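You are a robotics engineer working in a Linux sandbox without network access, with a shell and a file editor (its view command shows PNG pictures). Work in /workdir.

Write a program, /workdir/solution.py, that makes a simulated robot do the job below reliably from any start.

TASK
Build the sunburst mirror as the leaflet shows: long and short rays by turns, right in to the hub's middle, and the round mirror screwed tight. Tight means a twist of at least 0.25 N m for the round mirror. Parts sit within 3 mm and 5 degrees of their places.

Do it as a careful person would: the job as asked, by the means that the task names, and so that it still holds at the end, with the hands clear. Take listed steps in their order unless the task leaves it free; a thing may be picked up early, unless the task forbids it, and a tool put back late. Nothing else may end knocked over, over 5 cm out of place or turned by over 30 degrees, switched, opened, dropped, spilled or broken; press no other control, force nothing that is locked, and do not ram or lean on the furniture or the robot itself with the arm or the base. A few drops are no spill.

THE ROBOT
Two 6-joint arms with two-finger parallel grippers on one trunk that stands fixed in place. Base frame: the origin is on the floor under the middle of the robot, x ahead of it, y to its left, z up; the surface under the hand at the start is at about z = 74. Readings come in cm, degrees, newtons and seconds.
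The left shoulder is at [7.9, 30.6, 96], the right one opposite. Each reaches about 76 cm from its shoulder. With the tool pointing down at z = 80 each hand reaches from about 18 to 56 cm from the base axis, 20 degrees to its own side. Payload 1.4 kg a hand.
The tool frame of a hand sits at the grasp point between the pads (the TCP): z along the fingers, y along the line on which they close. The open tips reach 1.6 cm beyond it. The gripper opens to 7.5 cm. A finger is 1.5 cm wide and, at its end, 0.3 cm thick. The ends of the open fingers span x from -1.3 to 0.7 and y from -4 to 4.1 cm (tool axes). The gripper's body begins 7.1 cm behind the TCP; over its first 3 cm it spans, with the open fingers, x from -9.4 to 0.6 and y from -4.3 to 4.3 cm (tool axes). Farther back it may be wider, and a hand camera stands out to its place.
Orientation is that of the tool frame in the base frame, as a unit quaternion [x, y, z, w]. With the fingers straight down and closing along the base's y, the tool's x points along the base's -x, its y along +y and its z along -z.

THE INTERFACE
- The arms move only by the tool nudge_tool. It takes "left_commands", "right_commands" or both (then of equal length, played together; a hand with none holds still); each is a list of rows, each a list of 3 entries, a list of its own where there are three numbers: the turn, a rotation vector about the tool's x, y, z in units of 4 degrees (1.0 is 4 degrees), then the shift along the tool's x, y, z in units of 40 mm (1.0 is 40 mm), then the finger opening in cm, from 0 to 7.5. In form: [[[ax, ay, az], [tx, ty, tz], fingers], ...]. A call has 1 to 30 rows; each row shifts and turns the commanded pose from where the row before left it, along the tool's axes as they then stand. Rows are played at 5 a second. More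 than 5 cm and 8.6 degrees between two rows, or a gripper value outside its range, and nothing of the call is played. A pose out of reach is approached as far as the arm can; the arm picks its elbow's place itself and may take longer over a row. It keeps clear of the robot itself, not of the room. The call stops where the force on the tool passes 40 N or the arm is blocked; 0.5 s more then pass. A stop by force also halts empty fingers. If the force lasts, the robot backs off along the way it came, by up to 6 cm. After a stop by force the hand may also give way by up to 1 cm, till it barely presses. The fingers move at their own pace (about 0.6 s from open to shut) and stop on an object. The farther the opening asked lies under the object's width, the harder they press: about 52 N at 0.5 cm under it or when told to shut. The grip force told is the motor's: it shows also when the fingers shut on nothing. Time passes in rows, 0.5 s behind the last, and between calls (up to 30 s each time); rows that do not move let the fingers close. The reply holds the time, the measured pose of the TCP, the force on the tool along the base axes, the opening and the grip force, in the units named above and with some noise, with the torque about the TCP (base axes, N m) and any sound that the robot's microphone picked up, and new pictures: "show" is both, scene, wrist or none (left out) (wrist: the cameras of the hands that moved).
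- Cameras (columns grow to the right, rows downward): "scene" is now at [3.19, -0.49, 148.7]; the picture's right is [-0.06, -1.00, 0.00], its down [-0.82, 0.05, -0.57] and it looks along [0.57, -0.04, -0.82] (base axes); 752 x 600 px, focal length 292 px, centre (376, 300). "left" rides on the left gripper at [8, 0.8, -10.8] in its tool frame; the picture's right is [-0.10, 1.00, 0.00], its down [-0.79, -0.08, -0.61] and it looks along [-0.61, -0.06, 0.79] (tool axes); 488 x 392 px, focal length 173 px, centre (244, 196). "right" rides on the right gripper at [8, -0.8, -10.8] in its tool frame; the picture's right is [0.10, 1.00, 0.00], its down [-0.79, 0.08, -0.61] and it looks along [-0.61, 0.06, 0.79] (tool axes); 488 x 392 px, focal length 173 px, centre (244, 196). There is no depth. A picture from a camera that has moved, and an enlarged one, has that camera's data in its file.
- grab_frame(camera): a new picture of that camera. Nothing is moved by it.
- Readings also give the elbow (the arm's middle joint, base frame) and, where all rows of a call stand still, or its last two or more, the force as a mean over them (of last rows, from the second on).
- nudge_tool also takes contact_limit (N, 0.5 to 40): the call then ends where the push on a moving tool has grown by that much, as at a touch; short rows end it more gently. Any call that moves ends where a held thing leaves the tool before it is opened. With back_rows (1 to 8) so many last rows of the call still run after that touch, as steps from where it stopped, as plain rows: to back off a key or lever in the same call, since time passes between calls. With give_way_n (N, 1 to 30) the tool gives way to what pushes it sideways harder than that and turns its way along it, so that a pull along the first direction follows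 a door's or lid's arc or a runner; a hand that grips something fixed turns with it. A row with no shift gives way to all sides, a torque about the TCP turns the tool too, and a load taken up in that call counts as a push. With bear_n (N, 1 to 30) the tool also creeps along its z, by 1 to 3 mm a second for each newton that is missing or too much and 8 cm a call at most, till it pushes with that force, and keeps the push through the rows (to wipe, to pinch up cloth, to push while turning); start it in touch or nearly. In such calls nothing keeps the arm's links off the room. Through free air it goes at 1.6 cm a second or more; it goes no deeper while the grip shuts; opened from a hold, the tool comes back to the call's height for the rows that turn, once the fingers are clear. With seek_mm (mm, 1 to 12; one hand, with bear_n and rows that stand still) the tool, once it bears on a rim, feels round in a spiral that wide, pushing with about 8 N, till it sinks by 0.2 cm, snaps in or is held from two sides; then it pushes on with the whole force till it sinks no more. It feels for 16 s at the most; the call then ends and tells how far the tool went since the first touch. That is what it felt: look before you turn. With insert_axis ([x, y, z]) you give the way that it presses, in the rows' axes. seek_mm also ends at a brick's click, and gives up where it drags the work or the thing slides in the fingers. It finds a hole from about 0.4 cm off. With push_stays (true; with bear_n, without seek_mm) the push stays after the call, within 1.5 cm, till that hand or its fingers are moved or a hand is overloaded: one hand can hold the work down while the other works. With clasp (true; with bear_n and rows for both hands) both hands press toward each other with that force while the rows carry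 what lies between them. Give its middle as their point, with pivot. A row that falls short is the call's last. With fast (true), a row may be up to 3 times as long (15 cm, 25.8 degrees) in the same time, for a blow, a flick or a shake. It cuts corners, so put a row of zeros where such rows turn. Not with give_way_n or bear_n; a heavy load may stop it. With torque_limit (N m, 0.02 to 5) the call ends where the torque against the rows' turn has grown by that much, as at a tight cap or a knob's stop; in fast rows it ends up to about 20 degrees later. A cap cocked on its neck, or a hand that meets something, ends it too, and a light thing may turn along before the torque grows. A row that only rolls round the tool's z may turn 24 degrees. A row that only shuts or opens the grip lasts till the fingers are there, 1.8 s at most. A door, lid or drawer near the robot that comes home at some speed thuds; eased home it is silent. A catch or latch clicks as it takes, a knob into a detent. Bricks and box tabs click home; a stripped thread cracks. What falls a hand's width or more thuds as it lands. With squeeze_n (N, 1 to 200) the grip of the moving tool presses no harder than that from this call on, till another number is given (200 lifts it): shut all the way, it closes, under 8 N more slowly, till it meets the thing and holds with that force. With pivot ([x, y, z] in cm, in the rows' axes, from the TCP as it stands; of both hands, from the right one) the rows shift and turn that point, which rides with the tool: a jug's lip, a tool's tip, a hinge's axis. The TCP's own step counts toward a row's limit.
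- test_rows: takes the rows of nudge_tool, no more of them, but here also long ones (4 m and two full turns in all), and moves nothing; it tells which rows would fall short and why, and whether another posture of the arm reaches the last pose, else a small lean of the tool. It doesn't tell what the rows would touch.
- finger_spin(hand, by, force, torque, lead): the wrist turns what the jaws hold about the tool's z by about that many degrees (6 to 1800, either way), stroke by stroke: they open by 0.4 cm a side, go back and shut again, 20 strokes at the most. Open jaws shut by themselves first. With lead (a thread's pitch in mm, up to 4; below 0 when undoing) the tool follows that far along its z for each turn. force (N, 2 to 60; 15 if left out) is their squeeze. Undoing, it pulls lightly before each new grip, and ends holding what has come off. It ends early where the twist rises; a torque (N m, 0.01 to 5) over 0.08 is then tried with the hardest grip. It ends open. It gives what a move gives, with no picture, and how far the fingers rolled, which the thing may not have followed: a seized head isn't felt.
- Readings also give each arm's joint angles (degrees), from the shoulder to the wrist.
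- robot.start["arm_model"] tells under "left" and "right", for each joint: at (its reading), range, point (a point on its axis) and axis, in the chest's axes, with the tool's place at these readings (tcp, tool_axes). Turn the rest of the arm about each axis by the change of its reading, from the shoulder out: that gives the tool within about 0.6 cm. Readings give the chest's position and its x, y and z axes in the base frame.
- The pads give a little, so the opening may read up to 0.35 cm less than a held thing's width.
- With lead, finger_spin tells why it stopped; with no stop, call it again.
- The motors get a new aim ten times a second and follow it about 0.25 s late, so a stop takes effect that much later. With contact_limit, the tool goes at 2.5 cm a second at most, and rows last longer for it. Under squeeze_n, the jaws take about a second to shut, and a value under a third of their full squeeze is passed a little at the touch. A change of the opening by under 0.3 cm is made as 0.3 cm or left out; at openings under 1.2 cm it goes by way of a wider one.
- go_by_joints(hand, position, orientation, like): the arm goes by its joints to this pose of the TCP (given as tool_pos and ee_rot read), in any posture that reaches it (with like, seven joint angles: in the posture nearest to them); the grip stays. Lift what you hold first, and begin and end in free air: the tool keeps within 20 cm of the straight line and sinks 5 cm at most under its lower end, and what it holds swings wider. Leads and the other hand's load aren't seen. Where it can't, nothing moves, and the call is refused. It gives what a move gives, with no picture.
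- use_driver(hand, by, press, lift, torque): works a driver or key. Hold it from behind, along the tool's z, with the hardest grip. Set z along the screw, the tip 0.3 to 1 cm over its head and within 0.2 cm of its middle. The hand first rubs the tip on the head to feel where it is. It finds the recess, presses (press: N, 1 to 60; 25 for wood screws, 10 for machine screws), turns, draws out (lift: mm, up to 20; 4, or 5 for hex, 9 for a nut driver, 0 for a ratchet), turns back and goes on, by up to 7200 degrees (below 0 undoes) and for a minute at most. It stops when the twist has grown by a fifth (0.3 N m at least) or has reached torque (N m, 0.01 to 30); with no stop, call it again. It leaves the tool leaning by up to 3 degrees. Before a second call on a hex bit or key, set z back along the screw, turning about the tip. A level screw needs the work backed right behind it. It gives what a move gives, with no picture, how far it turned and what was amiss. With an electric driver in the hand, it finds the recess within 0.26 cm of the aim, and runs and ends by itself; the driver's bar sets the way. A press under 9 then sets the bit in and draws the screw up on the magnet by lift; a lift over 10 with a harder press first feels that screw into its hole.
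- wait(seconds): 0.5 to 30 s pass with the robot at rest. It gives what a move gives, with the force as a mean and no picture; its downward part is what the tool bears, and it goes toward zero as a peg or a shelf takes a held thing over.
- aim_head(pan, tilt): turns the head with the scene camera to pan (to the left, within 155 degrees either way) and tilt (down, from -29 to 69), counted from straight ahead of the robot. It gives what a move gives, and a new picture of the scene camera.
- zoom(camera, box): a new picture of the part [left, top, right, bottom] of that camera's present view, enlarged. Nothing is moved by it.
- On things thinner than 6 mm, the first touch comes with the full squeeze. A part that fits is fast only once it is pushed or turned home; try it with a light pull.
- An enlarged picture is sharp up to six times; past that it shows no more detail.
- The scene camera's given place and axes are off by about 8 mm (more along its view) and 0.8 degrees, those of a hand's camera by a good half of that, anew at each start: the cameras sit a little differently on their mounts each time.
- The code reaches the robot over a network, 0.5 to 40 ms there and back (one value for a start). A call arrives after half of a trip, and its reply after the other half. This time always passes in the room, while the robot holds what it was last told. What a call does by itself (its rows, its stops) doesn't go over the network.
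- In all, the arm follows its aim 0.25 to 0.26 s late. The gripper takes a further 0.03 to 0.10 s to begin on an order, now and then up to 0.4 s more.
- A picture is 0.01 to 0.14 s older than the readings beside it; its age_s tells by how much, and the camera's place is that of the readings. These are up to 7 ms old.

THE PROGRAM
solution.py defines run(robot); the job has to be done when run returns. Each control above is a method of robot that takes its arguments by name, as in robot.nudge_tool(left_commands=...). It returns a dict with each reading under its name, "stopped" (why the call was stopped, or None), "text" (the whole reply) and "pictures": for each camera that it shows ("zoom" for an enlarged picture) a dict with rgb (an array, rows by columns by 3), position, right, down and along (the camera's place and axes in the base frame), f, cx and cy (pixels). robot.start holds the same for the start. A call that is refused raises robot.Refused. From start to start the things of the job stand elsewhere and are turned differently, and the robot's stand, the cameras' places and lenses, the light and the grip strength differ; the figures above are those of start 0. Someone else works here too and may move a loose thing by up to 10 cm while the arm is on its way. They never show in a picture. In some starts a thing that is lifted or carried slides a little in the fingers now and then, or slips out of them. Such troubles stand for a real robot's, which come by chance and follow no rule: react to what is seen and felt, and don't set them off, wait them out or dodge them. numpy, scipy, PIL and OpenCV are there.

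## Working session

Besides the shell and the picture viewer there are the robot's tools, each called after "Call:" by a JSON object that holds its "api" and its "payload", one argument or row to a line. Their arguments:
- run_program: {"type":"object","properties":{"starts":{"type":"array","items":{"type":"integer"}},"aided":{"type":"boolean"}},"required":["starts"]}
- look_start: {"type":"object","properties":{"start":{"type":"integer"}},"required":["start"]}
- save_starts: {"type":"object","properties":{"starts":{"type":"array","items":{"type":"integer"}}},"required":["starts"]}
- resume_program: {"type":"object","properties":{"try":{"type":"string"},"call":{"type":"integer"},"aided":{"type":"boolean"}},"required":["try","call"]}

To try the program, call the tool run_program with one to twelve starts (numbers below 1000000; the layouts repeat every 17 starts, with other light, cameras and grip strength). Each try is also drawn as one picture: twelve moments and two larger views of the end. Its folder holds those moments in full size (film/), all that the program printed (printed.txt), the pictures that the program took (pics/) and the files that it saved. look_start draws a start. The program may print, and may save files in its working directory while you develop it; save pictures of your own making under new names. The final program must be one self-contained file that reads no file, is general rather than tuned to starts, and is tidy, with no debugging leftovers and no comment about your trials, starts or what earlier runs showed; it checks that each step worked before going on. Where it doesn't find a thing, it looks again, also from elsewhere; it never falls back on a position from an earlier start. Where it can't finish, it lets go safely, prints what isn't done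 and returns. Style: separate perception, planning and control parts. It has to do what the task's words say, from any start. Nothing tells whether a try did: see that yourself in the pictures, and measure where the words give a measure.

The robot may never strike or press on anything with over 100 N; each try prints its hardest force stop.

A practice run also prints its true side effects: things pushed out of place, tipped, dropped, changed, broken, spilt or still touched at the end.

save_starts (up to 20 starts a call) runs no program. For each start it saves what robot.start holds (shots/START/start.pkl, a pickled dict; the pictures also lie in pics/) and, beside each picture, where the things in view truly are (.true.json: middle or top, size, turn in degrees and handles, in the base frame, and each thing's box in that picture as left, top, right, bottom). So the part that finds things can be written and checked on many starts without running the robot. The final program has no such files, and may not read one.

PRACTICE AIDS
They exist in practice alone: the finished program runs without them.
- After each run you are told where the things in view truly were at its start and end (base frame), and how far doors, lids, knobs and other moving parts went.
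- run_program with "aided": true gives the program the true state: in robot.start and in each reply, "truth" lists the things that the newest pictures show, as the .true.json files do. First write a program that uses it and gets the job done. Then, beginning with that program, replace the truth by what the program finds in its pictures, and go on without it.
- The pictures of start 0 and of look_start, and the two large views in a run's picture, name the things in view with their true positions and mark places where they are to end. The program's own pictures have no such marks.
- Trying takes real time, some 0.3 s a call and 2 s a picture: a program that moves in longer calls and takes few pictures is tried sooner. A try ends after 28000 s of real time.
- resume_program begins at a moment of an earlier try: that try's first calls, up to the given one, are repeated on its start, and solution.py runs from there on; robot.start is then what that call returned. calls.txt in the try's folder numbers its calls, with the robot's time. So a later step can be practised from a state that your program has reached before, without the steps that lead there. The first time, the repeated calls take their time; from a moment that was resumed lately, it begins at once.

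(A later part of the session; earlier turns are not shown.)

```bash
cd /workdir/dev; cat p1_base.py p2_fit.py
```

```text
"""Builds the sunburst mirror: long rays, short rays, pearl plate, round mirror.

Lengths are in cm and angles in degrees. A pose is a 4 x 4 matrix.
"""
import copy
import itertools
import math

import cv2
import numpy as np
from scipy.optimize import linear_sum_assignment
from scipy.spatial.transform import Rotation

# ---------------------------------------------------------------------------
# Geometry
# ---------------------------------------------------------------------------


def unit(v):
    v = np.asarray(v, float)
    return v / np.maximum(np.linalg.norm(v, axis=-1, keepdims=True), 1e-12)


def norm(v):
    return float(np.linalg.norm(v))


def sind(a):
    return math.sin(math.radians(a))


def cosd(a):
    return math.cos(math.radians(a))


def wrap(a, period=360.0):
    return (a + period / 2) % period - period / 2


def bearing(v):
    return math.degrees(math.atan2(v[1], v[0]))


def heading(a):
    return np.array([cosd(a), sind(a), 0.0])


def shift(x=0.0, y=0.0, z=0.0):
    pose = np.eye(4)
    pose[:3, 3] = x, y, z
    return pose


def turn(x=0.0, y=0.0, z=0.0):
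    """Pose that turns by the rotation vector (x, y, z)."""
    pose = np.eye(4)
    pose[:3, :3] = cv2.Rodrigues(np.radians([float(x), float(y), float(z)]))[0]
    return pose


def inverse(pose):
    back = np.eye(4)
    back[:3, :3] = pose[:3, :3].T
    back[:3, 3] = -pose[:3, :3].T @ pose[:3, 3]
    return back


def carry(pose, points):
    return np.asarray(points, float) @ pose[:3, :3].T + pose[:3, 3]


def twist(pose):
    """Shift and rotation vector of a pose as six numbers."""
    return np.concatenate([pose[:3, 3], Rotation.from_matrix(pose[:3, :3]).as_rotvec(degrees=True)])


def from_twist(six):
    return shift(*six[:3]) @ turn(*six[3:])


def place_of(pose):
    return pose[:3, 3]


def yaw_of(pose):
    return bearing(pose[:3, 0])


def roll_of(pose):
    """How far the pose is turned about its x from lying level."""
    return bearing((pose[2, 2], pose[2, 1]))


def tilt_of(pose):
    return math.degrees(math.acos(min(1.0, abs(pose[2, 2]))))


def flat_distance(a, b):
    return math.hypot(a[0] - b[0], a[1] - b[1])


def ring(radius, height, count, phase=0.0):
    a = np.radians(phase) + np.arange(count) * 2 * np.pi / count
    return np.stack([radius * np.cos(a), radius * np.sin(a), np.full(count, float(height))], 1)


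# ---------------------------------------------------------------------------
# Perception: pictures and edge models
# ---------------------------------------------------------------------------

TABLE = 74.0
SLOTS = 14
SLOT_STEP = 360.0 / SLOTS
SLOT_FLOOR, TOOTH_TOP, SLOT_HALF = 0.6, 1.44, 0.64
BOSS_RADIUS, BOSS_TOP, HUB_RADIUS, STUD_TOP = 3.8, 1.66, 6.8, 3.3
BAR_HALF, BALL = 0.6, 1.2
PLATE_SEAT, PLATE_FLOOR = 1.8, 0.2
RAY_LENGTH = {"long": 12.2, "short": 8.8}

ANY, DARK, BRIGHT = 0, 1, -1


class View:
    """A picture and the pose of the camera that took it."""

    def __init__(self, picture, pose):
        self.rgb = picture["rgb"]
        self.pose = pose
        self.f = picture["f"]
        self.centre = np.array([picture["cx"], picture["cy"]])
        self.size = np.array(self.rgb.shape[1::-1])
        self.eye = place_of(pose)
        self.smooth = cv2.GaussianBlur(self.rgb.astype(np.float32), (0, 0), 0.7)
        self.mask = np.zeros(self.rgb.shape[:2], np.uint8)

    def project(self, points):
        local = (np.asarray(points, float) - self.eye) @ self.pose[:3, :3]
        return self.centre + self.f * local[..., :2] / np.maximum(local[..., 2:], 0.5)

    def sight(self, pixels):
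        flat = (np.asarray(pixels, float) - self.centre) / self.f
        return unit(np.concatenate([flat, np.ones_like(flat[..., :1])], -1) @ self.pose[:3, :3].T)

    def on_level(self, pixels, height):
        sight = self.sight(pixels)
        return self.eye + sight * (height - self.eye[2]) / sight[..., 2:]

    def shows(self, pixels, margin=2.0):
        """Which pixels lie in the picture and aren't masked."""
        whole = np.clip(pixels, 0, self.size - 1).astype(int)
        return np.all((pixels > margin) & (pixels < self.size - margin), -1) & (self.mask[whole[..., 1], whole[..., 0]] == 0)

    def colours(self, pixels):
        """Smoothed colours at a grid (rows, columns, 2) of pixel positions."""
        grid = (pixels - 0.5).astype(np.float32)
        return cv2.remap(self.smooth, grid, None, cv2.INTER_LINEAR, borderMode=cv2.BORDER_REPLICATE)


def edge_table(points, along, outward, shade, weight=1.0, slack=0.012):
    """One row for each edge point: place, direction, outward side, shade inside, weight, slack."""
    ones = np.ones((len(points), 1))
    return np.hstack([points] + [column * ones for column in (along, outward, shade, weight, slack)])


def circle_edges(radius, height, count, shade, weight=1.0):
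    out = ring(1.0, 0.0, count)
    return edge_table(ring(radius, height, count), ring(1.0, 0.0, count, 90.0), out, shade, weight)


def ball_edges(centre, radius, eye, slack, count=28):
    sight = eye - centre
    far = norm(sight)
    side = unit(np.cross(sight, [0.31, 0.95, 0.02]))
    axes = np.array([side, np.cross(sight / far, side), sight / far])
    out = ring(1.0, 0.0, count) @ axes
    near = radius * radius / far
    points = centre + near * axes[2] + out * math.sqrt(radius * radius - near * near)
    return edge_table(points, ring(1.0, 0.0, count, 90.0) @ axes, out, ANY, slack=slack)


class Prism:
    """A convex body given as a stack of quadrilaterals, sampled along its edges."""

    def __init__(self, layers, spacing, shortest=0.7):
        corners = np.concatenate(layers)
        top = len(corners) - 4
        faces = [[0, 1, 2, 3], [top, top + 1, top + 2, top + 3]]
        faces += [[k + i, k + (i + 1) % 4, k + 4 + (i + 1) % 4, k + 4 + i]
                  for k in range(0, top, 4) for i in range(4)]
        sides = {}
        for face in faces:
            quad = corners[face]
            normal = unit(np.cross(quad[2] - quad[0], quad[3] - quad[1]))
            normal *= np.sign(normal @ (quad.mean(0) - corners.mean(0)))
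            for i in range(4):
                sides.setdefault(tuple(sorted((face[i], face[i - 1]))), []).append(normal)
        rows = []
        for (a, b), normals in sides.items():
            run = corners[b] - corners[a]
            if norm(run) >= shortest:
                count = max(3, round(norm(run) / spacing))
                for t in np.linspace(0.17, norm(run) - 0.17, count) / norm(run):
                    rows.append(np.r_[corners[a] + t * run, unit(run), normals[0], normals[1]])
        self.rows = np.array(rows)

    def repeated(self, poses):
        rows = self.rows.reshape(-1, 4, 3)
        self.rows = np.concatenate([rows @ p[:3, :3].T for p in poses]).reshape(-1, 12)
        return self

    def edges(self, eye, shade, crease_weight=0.0):
        points, along, first, second = np.split(self.rows, 4, 1)
        sight = unit(eye - points)
        a, b = (sight * first).sum(1), (sight * second).sum(1)
        rim = (a > 0) != (b > 0)
        table = [edge_table(points[rim], along[rim], (first + second)[rim], shade)]
        crease = (a > 0.12) & (b > 0.12)
        if crease_weight:
            table.append(edge_table(points[crease], along[crease], (first - second)[crease], ANY, crease_weight))
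        return np.concatenate(table)


def hidden_by_box(points, eye, low, high):
    """Which points lie behind or in the box from low to high, as seen from the eye."""
    run = eye - points
    run = np.where(np.abs(run) < 1e-9, 1e-9, run)
    a, b = (np.asarray(low) - points) / run, (np.asarray(high) - points) / run
    enter, leave = np.minimum(a, b).max(1), np.maximum(a, b).min(1)
    return (enter < leave) & (leave > 0) & (enter < 1)


def hidden_by_disc(points, eye, radius, height):
    run = eye - points
    cross = points + run * ((height - points[:, 2]) / run[:, 2])[:, None]
    return (points[:, 2] < height - 0.01) & (np.hypot(cross[:, 0], cross[:, 1]) < radius)


def hidden_by_ball(points, eye, centre, radius):
    sight = unit(eye - points)
    reach = np.maximum(((centre - points) * sight).sum(1), 0.0)
    return np.linalg.norm(points + sight * reach[:, None] - centre, axis=1) < radius


def slot_pose(slot):
    """Pose, in the hub's frame, of a ray that sits right in this slot."""
    return turn(z=slot * SLOT_STEP) @ shift(BOSS_RADIUS, 0.0, SLOT_FLOOR + BAR_HALF)


class RayModel:
    """A ray: the origin is the middle of its blunt end and x runs to the ball."""

    def __init__(self, kind):
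        self.kind = kind
        self.length = RAY_LENGTH[kind]
        self.bar_length = self.length - 2 * BALL + 0.2
        self.ball = np.array([self.length - BALL, 0.0, 0.0])
        square = np.array([[0, -1, -1], [0, 1, -1], [0, 1, 1], [0, -1, 1]]) * BAR_HALF
        self.bar = Prism([square, square + [self.bar_length, 0, 0]], 0.3)
        self.bulk = np.array([[x, 0.0, 0.0, 0.7, BAR_HALF] for x in np.arange(0.5, self.bar_length, 0.6)]
                             + [[*self.ball, BALL, BALL]])
        self.hull = np.concatenate([square + [x, 0, 0] for x in np.arange(0.0, self.bar_length, 1.5)]
                                   + [self.ball + BALL * np.r_[ring(1.0, 0.0, 6), [[0, 0, -1]]]])

    def hides(self, points, eye, margin=0.05):
        half = BAR_HALF + margin
        return (hidden_by_box(points, eye, [-margin, -half, -half], [self.bar_length, half, half])
                | hidden_by_ball(points, eye, self.ball, BALL + margin))

    def edges(self, eye):
        bar = self.bar.edges(eye, ANY, 0.4)
        end = bar[:, 0] < 1e-6
        bar[end, 10] = np.where(bar[end, 2] > BAR_HALF - 1e-6, 4.0, 1.0)
        bar = bar[~hidden_by_ball(bar[:, :3], eye, self.ball, BALL)]
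        facets = 0.04 if self.kind == "short" else 0.0
        ball = ball_edges(self.ball, BALL - facets, eye, 0.012 + facets)
        half = BAR_HALF + 0.1
        ball = ball[~hidden_by_box(ball[:, :3], eye, [0, -half, -half], [self.bar_length + 0.1, half, half])]
        return np.concatenate([bar, ball])


RAYS = {kind: RayModel(kind) for kind in RAY_LENGTH}


def tooth_layer(height, half_gap):
    half = SLOT_STEP / 2
    spread = [(r, s * (r * sind(half) - half_gap) / cosd(half)) for r, s in ((3.9, -1), (6.7, -1), (6.7, 1), (3.9, 1))]
    return np.array([[x, y, height] for x, y in spread])


class DiscModel:
    """A round part: the origin is under its middle, the outline gives its height over the radius."""

    def __init__(self, outline, circles):
        self.radii, self.heights = np.transpose(outline)
        self.radius, self.height = self.radii.max(), self.heights.max()
        self.bulk = np.array([[0.0, 0.0, 0.0, self.radius, self.height]])
        self.hull = np.concatenate([ring(self.radius, 0.0, 16), ring(self.radius / 2, 0.0, 8)])
        self.table = np.concatenate([circle_edges(r, z, max(20, round(14 * r)), ANY, w) for r, z, w in circles])

    def hides(self, points, eye, margin=0.05):
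        hidden, run = np.zeros(len(points), bool), eye - points
        for level in np.linspace(0.0, self.height, 8):
            cross = points + run * ((level - points[:, 2]) / run[:, 2])[:, None]
            radius = np.hypot(cross[:, 0], cross[:, 1])
            solid = (radius < self.radius + margin) & (level < np.interp(radius, self.radii, self.heights) + 0.01)
            hidden |= solid & (level > points[:, 2] + 0.05)
        return hidden

    def edges(self, eye):
        return self.table[~self.hides(self.table[:, :3], eye, 0.0)]


PLATE = DiscModel([(0.0, PLATE_FLOOR), (5.59, PLATE_FLOOR), (5.6, 1.4), (6.6, 1.4)],
                  [(6.6, 1.4, 1.0), (5.6, 1.4, 1.0), (5.58, PLATE_FLOOR, 0.5), (6.6, 0.0, 0.5), (0.55, PLATE_FLOOR, 2.0)])
MIRROR = DiscModel([(0.0, 1.54), (2.82, 1.54), (2.9, 1.4)], [(2.9, 1.4, 0.7), (2.55, 1.54, 1.5), (2.9, 0.0, 1.0)])


class HubModel:
    """The hub with the rays in its slots: the origin is under its middle and x runs along a slot."""

    teeth = Prism([tooth_layer(SLOT_FLOOR, SLOT_HALF), tooth_layer(TOOTH_TOP - 0.17, SLOT_HALF),
                   tooth_layer(TOOTH_TOP, SLOT_HALF + 0.116)], 0.45
                  ).repeated([turn(z=(k + 0.5) * SLOT_STEP) for k in range(SLOTS)])

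    bulk = np.array([[0.0, 0.0, 0.0, HUB_RADIUS, BOSS_TOP], [0.0, 0.0, 0.0, 0.5, STUD_TOP]])
    hull = ring(HUB_RADIUS, 0.0, 16)

    def __init__(self, filled=None):
        self.filled = filled or {}

    def edges(self, eye):
        teeth = self.teeth.edges(eye, DARK)
        teeth = teeth[~hidden_by_disc(teeth[:, :3], eye, BOSS_RADIUS + 0.05, BOSS_TOP)]
        side = unit([-eye[1], eye[0], 0.0])
        shaft = np.outer(np.linspace(2.1, 3.1, 5), [0, 0, 1])
        stud = [edge_table(shaft + 0.39 * out, [0, 0, 1], out, ANY, 0.5, 0.03) for out in (side, -side)]
        table = np.concatenate([teeth, circle_edges(3.66, BOSS_TOP, 56, BRIGHT, 0.5)] + stud)
        owner = np.full(len(table), -1)
        for slot, kind in self.filled.items():
            pose = slot_pose(slot)
            ray = RAYS[kind].edges(carry(inverse(pose), eye))
            outside = np.maximum(ray[:, :1] - (HUB_RADIUS - BOSS_RADIUS), 0.0)
            slack = 0.025 + 0.01 * outside + 0.08 * (np.abs(ray[:, 3:4]) < 0.999)
            keep = (ray[:, 0] > 0.4) & ((outside[:, 0] > 0.5) | (ray[:, 2] > 0))
            ray = edge_table(carry(pose, ray[:, :3]), ray[:, 3:6] @ pose[:3, :3].T, ray[:, 6:9] @ pose[:3, :3].T,
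                             ANY, ray[:, 10:11] * np.where(outside > 0, 0.35, 0.7), slack)[keep]
            table, owner = np.concatenate([table, ray]), np.r_[owner, np.full(len(ray), slot)]
        for slot, kind in self.filled.items():
            keep = (owner == slot) | ~shadow_of(RAYS[kind], slot_pose(slot))(table[:, :3], eye)
            table, owner = table[keep], owner[keep]
        return table


MODELS = dict(RAYS, hub=HubModel(), plate=PLATE, mirror=MIRROR)


def shadow_of(model, pose):
    """A test for the points that the part at this pose hides from an eye."""
    back = inverse(pose)
    return lambda points, eye: model.hides(carry(back, points), carry(back, eye), 0.12)


def find_edges(view, pixels, normals, shade, reach):
    """Searches along each normal for the edge; gives its offset in pixels and its contrast."""
    step = 0.5 if reach < 12 else 1.0
    count = int(reach / step) + 3
    offsets = np.arange(-count, count + 1) * step
    line = pixels[:, None] + normals[:, None] * offsets[:, None]
    side = (normals[:, ::-1] * [1.2, -1.2])[:, None]
    colour = (view.colours(line) + view.colours(line + side) + view.colours(line - side)) / 3
    change = colour[:, 4:] - colour[:, :-4]
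    level = cv2.blur(colour.mean(2), (11, 1))[:, 2:-2] + 25.0
    light = change.mean(2)
    tint = change - colour[:, 2:-2] * (light / (colour[:, 2:-2].mean(2) + 5.0))[..., None]
    free = np.sqrt(light ** 2 + 1.5 * (tint ** 2).sum(2))
    strength = np.where(shade[:, None] == ANY, free, light * shade[:, None])
    offsets = offsets[2:-2]
    peak = (strength[:, 1:-1] >= strength[:, :-2]) & (strength[:, 1:-1] > strength[:, 2:])
    merit = np.sqrt(np.maximum(strength / level, 0)) * np.exp(-0.7 * (offsets / reach) ** 2)
    best = (merit[:, 1:-1] * peak).argmax(1) + 1
    rows = np.arange(len(pixels))
    before, top, after = (strength[rows, best + k] for k in (-1, 0, 1))
    fine = np.clip(0.5 * (after - before) / np.maximum(2 * top - before - after, 1e-6), -0.5, 0.5)
    return offsets[best] + fine * step, top / level[rows, best] * peak[rows, best - 1]


class Fit:
    """A fitted pose, the share of edge points that were found, and its uncertainty."""

    def __init__(self, pose, support, count, spread):
        self.pose, self.support, self.count, self.spread = pose, support, count, spread


def edge_terms(view, model, pose, reach, hidden):
    """Linearised edge errors in cm for small moves of the model along its own axes."""
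    eye = carry(inverse(pose), view.eye)
    table = model.edges(eye)
    points = carry(pose, table[:, :3])
    pixels = view.project(points)
    keep = view.shows(pixels, 4.0)
    if hidden is not None:
        keep &= ~hidden(points, view.eye)
    if keep.sum() < 3:
        return None
    table, points, pixels = table[keep], points[keep], pixels[keep]
    across = unit(np.cross(table[:, 3:6], table[:, :3] - eye))
    across *= np.where((across * table[:, 6:9]).sum(1) < 0, -1.0, 1.0)[:, None]
    along = unit(view.project(points + 0.01 * table[:, 3:6] @ pose[:3, :3].T) - pixels)
    normals = along[:, ::-1] * [1, -1]
    scale = ((view.project(points + 0.01 * across @ pose[:3, :3].T) - pixels) * normals).sum(1) / 0.01
    normals *= np.sign(scale)[:, None]
    scale = np.maximum(np.abs(scale), 1e-3)
    offset, contrast = find_edges(view, pixels, normals, table[:, 9], max(2.0, reach * np.median(scale)))
    slope = np.hstack([across, np.radians(np.cross(table[:, :3], across))])
    clear = np.clip((contrast - 0.03) / 0.07, 0.0, 1.0)
    return slope, offset / scale, clear, np.hypot(0.35 / scale, table[:, 11]), table[:, 10]


def fit_pose(views, model, guess, doubt, reaches, hidden=None, pivot=(0.0, 0.0, 0.0)):
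    """Moves the model from the guess onto the edges in the views.

    doubt: how far the guess may be off along and about its axes, taken at the pivot.
    reaches: how far edges are sought in each round.
    """
    pose, centre = guess, shift(*pivot)
    prior = np.diag(1.0 / np.square(doubt))
    for reach in reaches:
        terms = [t for t in (edge_terms(v, model, pose, reach, hidden) for v in views) if t]
        if not terms:
            return Fit(guess, 0.0, 0, np.array(doubt, float))
        slope, error, clear, noise, weight = (np.concatenate(part) for part in zip(*terms))
        slope[:, 3:] -= np.radians(np.cross(pivot, slope[:, :3]))
        drift = twist(inverse(guess @ centre) @ pose @ centre)
        move = np.zeros(6)
        for width in (0.7, 0.45, 0.3, 0.2, 0.2):
            sigma = np.maximum(noise * 1.5, reach * width)
            trust = clear * weight / (1 + ((error - slope @ move) / sigma) ** 2) ** 2
            gain = trust / (4.0 * np.maximum(noise, 0.1 * reach) ** 2)
            normal = slope.T @ (slope * gain[:, None]) + prior
            move = np.linalg.solve(normal, slope.T @ (gain * error) - prior @ drift)
        pose = pose @ centre @ from_twist(move) @ inverse(centre)
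    found = (np.abs(error - slope @ move) < 2.5 * noise) & (clear > 0.15)
    return Fit(pose, float(np.average(found, weights=weight)), int(found.sum()), np.sqrt(np.diag(np.linalg.inv(normal))))


def best_fit(view, model, guesses, doubt, reaches, hidden=None, pivot=(0.0, 0.0, 0.0)):
    fits = [fit_pose([view], model, guess, doubt, reaches, hidden, pivot) for guess in guesses]
    return max(fits, key=lambda fit: fit.support * min(fit.count, 25))
```

```bash
cd /workdir/dev; cat p2b_hand.py p2c_bench.py p2d_track.py p2e_survey.py
```

```text
# ---------------------------------------------------------------------------
# Perception: the hub and the hand's own fingers
# ---------------------------------------------------------------------------

FINGER_TIP = np.array([0.75, 0.15, 1.3])
FINGER_END = 1.6
PINCH = np.array([0.45, 0.0, 1.55])
FINGER = np.array([[[x, y, z] for x in xs for y in (-0.08, thick)] for z, xs, thick in (
    (FINGER_END, (0.1, 0.7), 0.35), (-0.6, (-1.7, 0.1), 1.05), (-4.6, (-5.5, -0.4), 3.3), (-7.1, (-8.0, -0.6), 3.3))])
PALM = np.array([[x, y, z] for x in (-9.4, 0.6) for y in (-4.8, 4.8) for z in (-7.1, -10.0)])


def sample(image, pixels):
    return cv2.remap(image, (pixels - 0.5).astype(np.float32), None, cv2.INTER_LINEAR,
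                     borderMode=cv2.BORDER_REPLICATE)


def hand_mask(view, tool, opening):
    """The pixels of a hand's picture that show the hand itself."""
    mask = np.zeros(view.rgb.shape[:2], np.uint8)
    finger = FINGER + [0.0, opening / 2, 0.0]
    for body in [part.reshape(-1, 3) * [1, side, 1] for part in (finger[:2], finger[1:]) for side in (1, -1)] + [PALM]:
        pixels = np.clip(view.project(carry(tool, body)), -20000, 20000)
        cv2.fillConvexPoly(mask, cv2.convexHull(pixels.astype(np.int32)), 1)
    return mask


def same_slots(hub, like):
    """The hub's pose, turned by whole slots to come nearest to the other pose."""
    return hub @ turn(z=round(yaw_of(inverse(hub) @ like) / SLOT_STEP) * SLOT_STEP)


def on_table(pose):
    return shift(pose[0, 3], pose[1, 3], TABLE) @ turn(z=yaw_of(pose))


def seek_hub(view, guess, radius, turns):
    """Coarse pose of the hub near the guess, from its dark teeth and lighter slots, and a score."""
    colour = cv2.GaussianBlur(view.rgb.astype(np.float32), (0, 0), 1.0) + 3.0
    brown = np.clip(np.log(colour[..., 0] * colour[..., 2] / colour[..., 1] ** 2), -0.35, 0.15)
    toothy = brown - 0.3 * np.log(colour.mean(2))
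    line = np.arange(-radius, radius + 0.1, 0.25)
    shifts = np.array([[x, y, 0.0] for x in line for y in line])
    best = (-1.0, guess)
    for yaw in turns:
        teeth, slots = (
            view.project(carry(guess, shifts[:, None] + np.concatenate([ring(r, z, SLOTS, a) for r in (4.9, 5.6, 6.3)])))
            for z, a in ((TOOTH_TOP, yaw + SLOT_STEP / 2), (1.2, yaw)))
        score = np.clip(sample(toothy, teeth) - sample(toothy, slots), -0.3, 0.3).mean(1)
        if score.max() > best[0]:
            best = (float(score.max()), guess @ shift(*shifts[score.argmax()]) @ turn(z=yaw))
    return best


def find_hub(view, guess, radius, filled=None):
    """The hub within the radius of the guess, however it is turned; None if it isn't seen."""
    for height in (0.0, 0.8, -0.8, 1.6, -1.6):
        coarse = seek_hub(view, shift(z=height) @ guess, radius, np.arange(-4, 5) * SLOT_STEP / 9)[1]
        fit = fit_pose([view], HubModel(filled), coarse, [1, 1, 1, 2, 2, 4], [0.5, 0.4, 0.3, 0.3, 0.2, 0.2, 0.1, 0.06, 0.06])
        if fit.support > 0.7 and fit.count > 50:
            fit.pose = same_slots(fit.pose, guess)
            return fit
    return None


def find_fingertips(views, tool, opening):
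    """Lines of sight, in the camera's axes, to both fingertips; the views share one zoom."""
    light = np.array([v.smooth.max(2) for v in views])
    backdrop = np.percentile(light, 70, axis=0)
    view, sights = views[0], []
    for side in (-1, 1):
        tip = view.project(carry(tool, (FINGER_TIP + [0, opening / 2, 0]) * [1, side, 1]))
        half = int(0.08 * view.f)
        left, top = (tip - half).astype(int)
        window = cv2.resize(backdrop[top:top + 2 * half, left:left + 2 * half], None, fx=4, fy=4,
                            interpolation=cv2.INTER_CUBIC)
        dark, bright = np.percentile(window, [2, 50])
        labels = cv2.connectedComponents((window < (dark + bright) / 2).astype(np.uint8))[1]
        rows, columns = np.nonzero(labels == np.bincount(labels[-1], minlength=2)[1:].argmax() + 1)
        if len(rows) == 0 or rows.min() == 0 or bright < 1.7 * dark:
            return None
        end = rows <= rows.min() + 0.016 * view.f
        pixel = np.array([left + (columns[end].mean() + 0.5) / 4, top + rows.min() / 4])
        sights.append(view.sight(pixel) @ view.pose[:3, :3])
    return np.array(sights)


# ---------------------------------------------------------------------------
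# Perception: what lies where on the table
# ---------------------------------------------------------------------------

CELL = 0.25
GRID_CORNER = np.array([8.0, -70.0])
GRID_SHAPE = (336, 560)


def cell_of(points):
    """Column and row of the table's grid; rows run along x and columns along y."""
    return ((np.asarray(points)[..., :2] - GRID_CORNER) / CELL)[..., ::-1]


def place_at(column, row, height):
    return np.array([*(GRID_CORNER + np.array([row, column]) * CELL), height])


def lookup(grid, points):
    cells = np.clip(np.round(cell_of(points)).astype(int), 0, np.array(GRID_SHAPE[::-1]) - 1)
    return grid[cells[..., 1], cells[..., 0]]


def paint(grid, centre, radius, value):
    cv2.circle(grid, np.round(4 * cell_of(centre)).astype(int).tolist(), round(4 * radius / CELL), float(value), -1, shift=2)


def grown(grid, margin):
    """The grid with its high values spread by the margin, or its low ones if that is negative."""
    size = 2 * round(abs(margin) / CELL) + 1
    disc = cv2.getStructuringElement(cv2.MORPH_ELLIPSE, (size, size))
    return cv2.dilate(grid, disc) if margin > 0 else cv2.erode(grid, disc)


def lying(kind, middle, yaw, ground):
    """The pose of a ray that rests on the ground with its blunt end and its ball."""
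    length = RAY_LENGTH[kind]
    blunt, ball = (lookup(ground, middle + heading(yaw) * along) for along in (0.5 - length / 2, length / 2 - BALL))
    pitch = math.degrees((ball + BALL - blunt - BAR_HALF) / (length - BALL))
    return shift(*middle[:2], blunt + BAR_HALF) @ turn(z=yaw) @ shift(-length / 2) @ turn(y=-pitch)


class Part:
    def __init__(self, kind, pose):
        self.kind, self.pose = kind, pose

    @property
    def model(self):
        return MODELS[self.kind]

    def overlaps(self, other):
        """Whether the other part is of this kind and takes up much the same room."""
        mine, theirs = (carry(part.pose, part.model.bulk[:, :3])[:, :2] for part in (self, other))
        return other.kind == self.kind and (np.linalg.norm(mine[:, None] - theirs, axis=2).min(1) < 0.9).mean() > 0.4


class Bench:
    """What is known of the table: its ground, the hub with what sits on it, and the loose parts."""

    def __init__(self):
        self.ground = np.full(GRID_SHAPE, TABLE, np.float32)
        self.bare = np.zeros(GRID_SHAPE, np.uint8)
        self.hub = None
        self.filled = {}
        self.stacked = []
        self.loose = []

    def parts(self):
        seated = [Part(kind, self.hub.pose @ slot_pose(slot)) for slot, kind in self.filled.items()]
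        return [self.hub] + seated + self.stacked + self.loose

    def slot_choices(self, kind):
        """The sets of free slots that this kind of ray may fill: long and short go by turns."""
        starts = {(slot + (other != kind)) % 2 for slot, other in self.filled.items()} or {0, 1}
        return [[slot for slot in range(start, SLOTS, 2) if slot not in self.filled] for start in sorted(starts)]


# ---------------------------------------------------------------------------
# Perception: close looks with a hand's camera
# ---------------------------------------------------------------------------

WIDE = (0.7, 0.5, 0.4, 0.3, 0.2, 0.1, 0.06, 0.06)
NARROW = (0.2, 0.15, 0.1, 0.06, 0.06)


def outline_points(part, margin):
    """Points round a part, to aim a camera by."""
    points = carry(part.pose, part.model.hull)
    return np.concatenate([points + offset for offset in np.r_[np.eye(3), -np.eye(3)] * margin])


def locate_ray(view, ray, hidden=None):
    """Fits a lying ray to a close view."""
    pivot, doubt = (4.0, 0.0, 0.0), [0.7, 0.7, 0.3, 2.0, 1.5, 3.0]
    fit = fit_pose([view], ray.model, ray.pose, doubt, WIDE, hidden, pivot)
    if fit.support < 0.85:
        guesses = [ray.pose @ shift(x, y) @ turn(x=roll) for x in (0.0, -0.8, 0.8) for y in (0.0, -0.7, 0.7) for roll in (0.0, 45.0)]
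        fit = best_fit(view, ray.model, guesses, doubt, WIDE, hidden, pivot)
    return fit


def locate_disc(view, part, hidden=None):
    """Fits the lying plate or mirror to a close view."""
    guesses = [shift(x, y) @ part.pose for x in (0.0, -0.7, 0.7) for y in (0.0, -0.7, 0.7)]
    return best_fit(view, part.model, guesses, [1.0, 1.0, 0.4, 1.5, 1.5, 0.01], WIDE, hidden)


def locate_held_ray(view, kind, tool, held):
    """Fits the ray in the fingers; where it doesn't fit as it was taken, it may have slid."""
    guess = tool @ held
    pivot = carry(inverse(held), PINCH - [0.0, 0.0, 0.5]) * [1, 0, 0]
    guesses = [guess @ shift(x) for x in (0.0, -0.3, 0.3)]
    fit = best_fit(view, RAYS[kind], guesses, [0.3, 0.1, 0.1, 0.5, 0.7, 0.5], NARROW, None, pivot)
    if fit.support < 0.72:
        about = shift(*pivot)
        guesses = [guess @ about @ shift(x, 0.0, z) @ turn(y=pitch) @ inverse(about)
                   for x in (0.0, -0.6, 0.6, -1.2, 1.2) for z in (0.0, -0.4) for pitch in (0.0, -6.0, 6.0, 14.0)]
        slid = best_fit(view, RAYS[kind], guesses, [0.5, 0.1, 0.25, 1.0, 3.0, 0.5], WIDE[2:], None, pivot)
        fit = slid if slid.support > fit.support + 0.15 else fit
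    return fit


def locate_held_disc(view, model, tool, held):
    """Fits the plate or the mirror in the fingers."""
    doubt = [0.3, 0.3, 0.2, 1.5, 1.5, 0.01]
    fit = fit_pose([view], model, tool @ held, doubt, (0.4, 0.3) + NARROW)
    if fit.support < 0.75:
        guesses = [tool @ shift(x, 0.0, z) @ shift(*PINCH) @ turn(y=pitch) @ shift(*-PINCH) @ held
                   for x in (0.0, -0.6, 0.6) for z in (0.0, 0.5) for pitch in (0.0, -7.0, 7.0)]
        fit = best_fit(view, model, guesses + [fit.pose], [0.5, 0.5, 0.3, 3.0, 3.0, 0.01], WIDE[1:])
    return fit


def locate_seated_ray(view, hub, slot, kind):
    """Fits a ray that should lie in this slot; it may stand off the middle."""
    back = inverse(hub)

    def sunk(points, _):
        local = carry(back, points)
        return (np.hypot(local[:, 0], local[:, 1]) < HUB_RADIUS + 0.4) & (local[:, 2] < TOOTH_TOP)

    guesses = [hub @ slot_pose(slot) @ shift(gap) for gap in (0.0, 0.3, 0.7)]
    return best_fit(view, RAYS[kind], guesses, [0.4, 0.06, 0.04, 1.0, 0.3, 1.0], NARROW, sunk)


def locate_hub(view, pose, filled, hidden=None):
    """Fits the hub, with the rays that it holds, to a close view."""
    model = HubModel(filled)
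    fit = fit_pose([view], model, pose, [0.5, 0.5, 0.2, 0.6, 0.6, 2.0], (0.5, 0.3, 0.2, 0.1, 0.06, 0.06), hidden)
    if fit.support < 0.75:
        guesses = [pose @ shift(x, y, z) for x in (0.0, -0.7, 0.7) for y in (0.0, -0.7, 0.7) for z in (-0.3, 0.3)]
        fit = best_fit(view, model, guesses + [fit.pose], [0.7, 0.7, 0.4, 1.0, 1.0, 2.0], WIDE[1:], hidden)
    return fit


def locate_turned_hub(view, pose, filled, hidden):
    """Fits the hub under the plate when it may have turned by any angle."""
    model, doubt = HubModel(filled), [0.5, 0.5, 0.2, 0.6, 0.6, 3.0]
    fit = fit_pose([view], model, pose, doubt, WIDE[1:], hidden)
    if fit.support < 0.8:
        guesses = [pose @ turn(z=share * SLOT_STEP) for share in np.arange(-6, 6) / 6.0]
        fit = best_fit(view, model, guesses, doubt, WIDE, hidden)
    return fit


def follow_hub(view, pose, filled, hidden):
    """Corrects the pose of the hub when little of it but its rays shows."""
    guesses = [pose @ shift(*offset) for offset in np.r_[np.zeros((1, 3)), ring(0.25, 0.0, 4)]]
    return best_fit(view, HubModel(filled), guesses, [0.25, 0.25, 0.08, 0.25, 0.25, 0.3], (0.25,) + NARROW, hidden)


# ---------------------------------------------------------------------------
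# Perception: the survey of the table
# ---------------------------------------------------------------------------

MAP_LEVEL = 75.4
MAT_TOP, SIGN_TOP, TALLEST = 74.8, 77.6, 101.0
STAMP = np.indices((65, 65)).transpose(1, 2, 0) * CELL - 32 * CELL


def ramp(values, low, high):
    return np.clip((values - low) / (high - low), 0.0, 1.0).astype(np.float32)


def mean_under(grid, stamp):
    return cv2.filter2D(grid, -1, (stamp / stamp.sum()).astype(np.float32), borderType=cv2.BORDER_CONSTANT)


def band(inner, outer):
    radius = np.linalg.norm(STAMP, axis=2)
    return (radius >= inner) & (radius <= outer)


def peaks(score, least, count):
    """Column and row of the highest peaks, at least 1.5 cm apart."""
    rows, columns = np.nonzero((score >= grown(score, 1.5)) & (score > least))
    return [(columns[k], rows[k]) for k in np.argsort(-score[rows, columns])[:count]]


class Survey:
    """The table as seen from above, put together from one or more views, by its colours."""

    def __init__(self, views):
        self.views = views
        grid = np.dstack([*(np.indices(GRID_SHAPE) * CELL + GRID_CORNER[:, None, None]), np.full(GRID_SHAPE, MAP_LEVEL)])
        colours, self.seen = np.zeros((*GRID_SHAPE, 3), np.float32), np.zeros(GRID_SHAPE, bool)
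        for view in views:
            pixels = view.project(grid)
            shown = view.shows(pixels)
            colours[shown] = view.colours(pixels)[shown]
            self.seen |= shown
        logs = np.log(colours + 4.0)
        tones = np.dstack([logs[..., 0] - logs[..., 1], logs[..., 2] - logs[..., 1], np.log(colours.mean(2) + 4.0)])
        woody = self.seen & (tones[..., 1] < -0.12) & (tones[..., 1] > -0.6) & (tones[..., 0] > 0.0)
        red, blue, light = (tones - np.median(tones[woody], axis=0)).transpose(2, 0, 1)
        grey = ramp(blue, 0.1, 0.2) * ramp(red, -0.45, -0.3) * self.seen
        self.gold = ramp(-blue, 0.2, 0.45) * ramp(red, -0.2, -0.1)
        self.teal = ramp(-red, 0.35, 0.6)
        self.brown = ramp(red, 0.0, 0.1) * ramp(-light, 0.25, 0.5) * (1.0 - self.gold)
        self.slate = grey * ramp(-light, 0.25, 0.45)
        self.pale = grey * ramp(light, -0.55, -0.3)
        self.silver = grey * ramp(light - grown(grown(np.where(grey > 0.5, light, -0.9).astype(np.float32), -1.5), 1.5), 0.1, 0.35)
        self.wood = (np.abs(red) < 0.13) & (np.abs(blue) < 0.13) & (light > -0.9) & (light < 0.45) & self.seen
        self.dbg = (red, blue, light, colours)  #dbg

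    def view_of(self, place):
        return min(self.views, key=lambda v: np.abs(v.project(place) / v.size - 0.5).max())

    def along_sight(self, place, height):
        """Where a thing that shows at this place of the map is, if it has this height."""
        eye = self.view_of(place).eye
        return eye + (place - eye) * (height - eye[2]) / (place[2] - eye[2])

    def footprint(self, parts, margin):
        """The cells of the map that show these parts."""
        covered = np.zeros(GRID_SHAPE, np.uint8)
        for part in parts:
            for place, (radius, rise) in zip(carry(part.pose, part.model.bulk[:, :3]), part.model.bulk[:, 3:]):
                for level in (0.0, rise):
                    paint(covered, self.along_sight(place + [0.0, 0.0, level], MAP_LEVEL), radius + margin, 1)
        return covered > 0

    def terrain(self, parts):
        """The heights of mats, signs and unknown things, and where the table is bare."""
        covered = self.footprint(parts, 0.8)
        wood = grown(grown(self.wood.astype(np.uint8), -0.5), 0.5)
        middle = wood[:, round(cell_of([0.0, -40.0])[0]):round(cell_of([0.0, 40.0])[0])]
        front = int(np.percentile(middle.argmax(0), 25)) + 2
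        table = np.maximum.accumulate(wood, axis=0)
        table[:front] = 0
        slate = grown(grown(((self.slate > 0.5) & ~covered).astype(np.uint8), -0.5), 0.5)
        slate[:front + 2] = 0
        count, labels = cv2.connectedComponents(grown(slate, 1.5))
        ground = np.full(GRID_SHAPE, TABLE, np.float32)
        for label in range(1, count):
            rows, columns = np.nonzero((labels == label) & (slate > 0))
            box = cv2.minAreaRect(np.stack([columns, rows], 1).astype(np.float32))
            if 18.0 < min(box[1]) * CELL and max(box[1]) * CELL < 40.0:
                corners = np.array([self.along_sight(place_at(*c, MAP_LEVEL), MAT_TOP) for c in cv2.boxPoints(box)])
                cv2.fillConvexPoly(ground, np.round(cell_of(corners)).astype(np.int32), MAT_TOP)
                ends = np.round(cell_of(corners[np.argsort(corners[:, 0])[2:]] + [0.6, 0.0, 0.0])).astype(int).tolist()
                cv2.line(ground, *ends, SIGN_TOP, 2)
        near_mat = grown(ground, 1.0) > TABLE
        unknown = grown((table > 0) * ~(self.wood | covered | near_mat | ~self.seen) * np.uint8(1), -0.75)
        unknown = grown(grown(unknown, 2.25), -1.5)
        depth = np.zeros(GRID_SHAPE[1], np.float32)
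        for row, present in zip(ground, unknown):
            depth = (depth + CELL) * present
            np.maximum(row, np.minimum(TABLE + 4.0 * depth, TALLEST), out=row)
        return ground, ((table > 0) & (ground == TABLE)).astype(np.uint8)

    def find_hub(self, filled):
        score = mean_under(self.brown, band(4.4, 6.4)) - mean_under(self.brown, band(0.0, 3.0) | band(7.6, 8.0))
        for cell in peaks(score, 0.12, 3):
            place = self.along_sight(place_at(*cell, MAP_LEVEL), TABLE + TOOTH_TOP)
            fit = find_hub(self.view_of(place), shift(*place[:2], TABLE), 1.5, filled)
            if fit is not None:
                return fit
        return None

    def find_disc(self, kind, ground):
        """The plate or the mirror, wherever it lies; None if it isn't seen."""
        model = MODELS[kind]
        if kind == "plate":
            score = mean_under(self.pale, band(0.0, 6.4)) - 2.0 * mean_under(self.pale, band(7.3, 8.0))
        else:
            quarters = [band(2.4, 3.1) & (STAMP @ heading(a)[:2] > 1.9) for a in range(0, 360, 90)]
            score = np.min([mean_under(self.gold, quarter) for quarter in quarters], 0) - mean_under(self.gold, band(0.0, 1.8))
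        fits = []
        for cell in peaks(score * (ground < SIGN_TOP + 1.0), 0.05, 4):
            for base in (TABLE, MAT_TOP, TABLE + 2.0):
                place = self.along_sight(place_at(*cell, MAP_LEVEL), base + model.height) - [0.0, 0.0, model.height]
                fit = fit_pose([self.view_of(place)], model, shift(*place), [1.0, 1.0, 0.1, 1.5, 1.5, 0.01], WIDE)
                rests = abs(lookup(ground, carry(fit.pose, model.hull * 0.4)).max() - base) < 0.3
                fits.append((fit.support + 0.08 * rests, fit))
        merit, fit = max(fits, key=lambda pair: pair[0], default=(0.0, None))
        note("  disc", kind, merit, sorted(round(m, 2) for m, _ in fits))  #dbg
        return Part(kind, fit.pose) if merit > 0.55 else None

    def ray_scores(self, kind):
        """For each cell, how well a ray with its middle there suits the colours, and its yaw."""
        length, yaws, scores = RAY_LENGTH[kind], np.arange(0.0, 360.0, 6.0), []
        bar_colour, ball_colour = (self.gold, self.teal) if kind == "short" else (self.silver, self.silver)
        for yaw in yaws:
            along, across = STAMP @ heading(yaw)[:2] + length / 2, STAMP @ heading(yaw + 90.0)[:2]
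            beside = (along > 0.0) & (along < length - 2 * BALL)
            bar = mean_under(bar_colour, beside & (np.abs(across) < 0.5))
            flanks = mean_under(bar_colour, beside & (np.abs(np.abs(across) - 1.35) < 0.3))
            ball = mean_under(ball_colour, np.hypot(along - length + BALL, across) < BALL)
            scores.append(0.7 * (bar - flanks) + 0.3 * ball - 0.5 * np.maximum(0.3 - ball, 0.0))
        return np.max(scores, 0), yaws[np.argmax(scores, 0)]

    def find_rays(self, kind, count, ground, known):
        """Up to so many rays of this kind, apart from the known parts."""
        score, yaws = self.ray_scores(kind)
        score *= (ground < SIGN_TOP + 1.0) & ~self.footprint([part for part in known if part.kind == kind], 0.0)
        floor, fits = np.minimum(ground, MAT_TOP), []
        for column, row in peaks(score, 0.2, count + 12):
            spot = place_at(column, row, MAP_LEVEL)
            middle = self.along_sight(spot, lookup(floor, spot) + 1.1)
            guesses = [lying(kind, middle, yaws[row, column] + flip, floor) @ shift(along) @ turn(x=roll)
                       for flip in ((0.0, 180.0) if kind == "long" else (0.0,)) for along in (0.0, -0.8, 0.8) for roll in (0.0, 45.0)]
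            fit = best_fit(self.view_of(spot), RAYS[kind], guesses, [1.0, 1.0, 0.2, 2.0, 2.5, 5.0], WIDE[1:], None, (4.0, 0.0, 0.0))
            fits.append((fit.support + 0.5 * score[row, column], fit.pose))
            CTX.setdefault('cand', []).append((kind, spot, score[row, column], fit.support))  #dbg
        rays = []
        for merit, pose in sorted(fits, key=lambda pair: -pair[0]):
            ray = Part(kind, pose)
            if merit > 0.65 and len(rays) < count and not any(ray.overlaps(other) for other in rays + known):
                rays.append(ray)
        return rays
```

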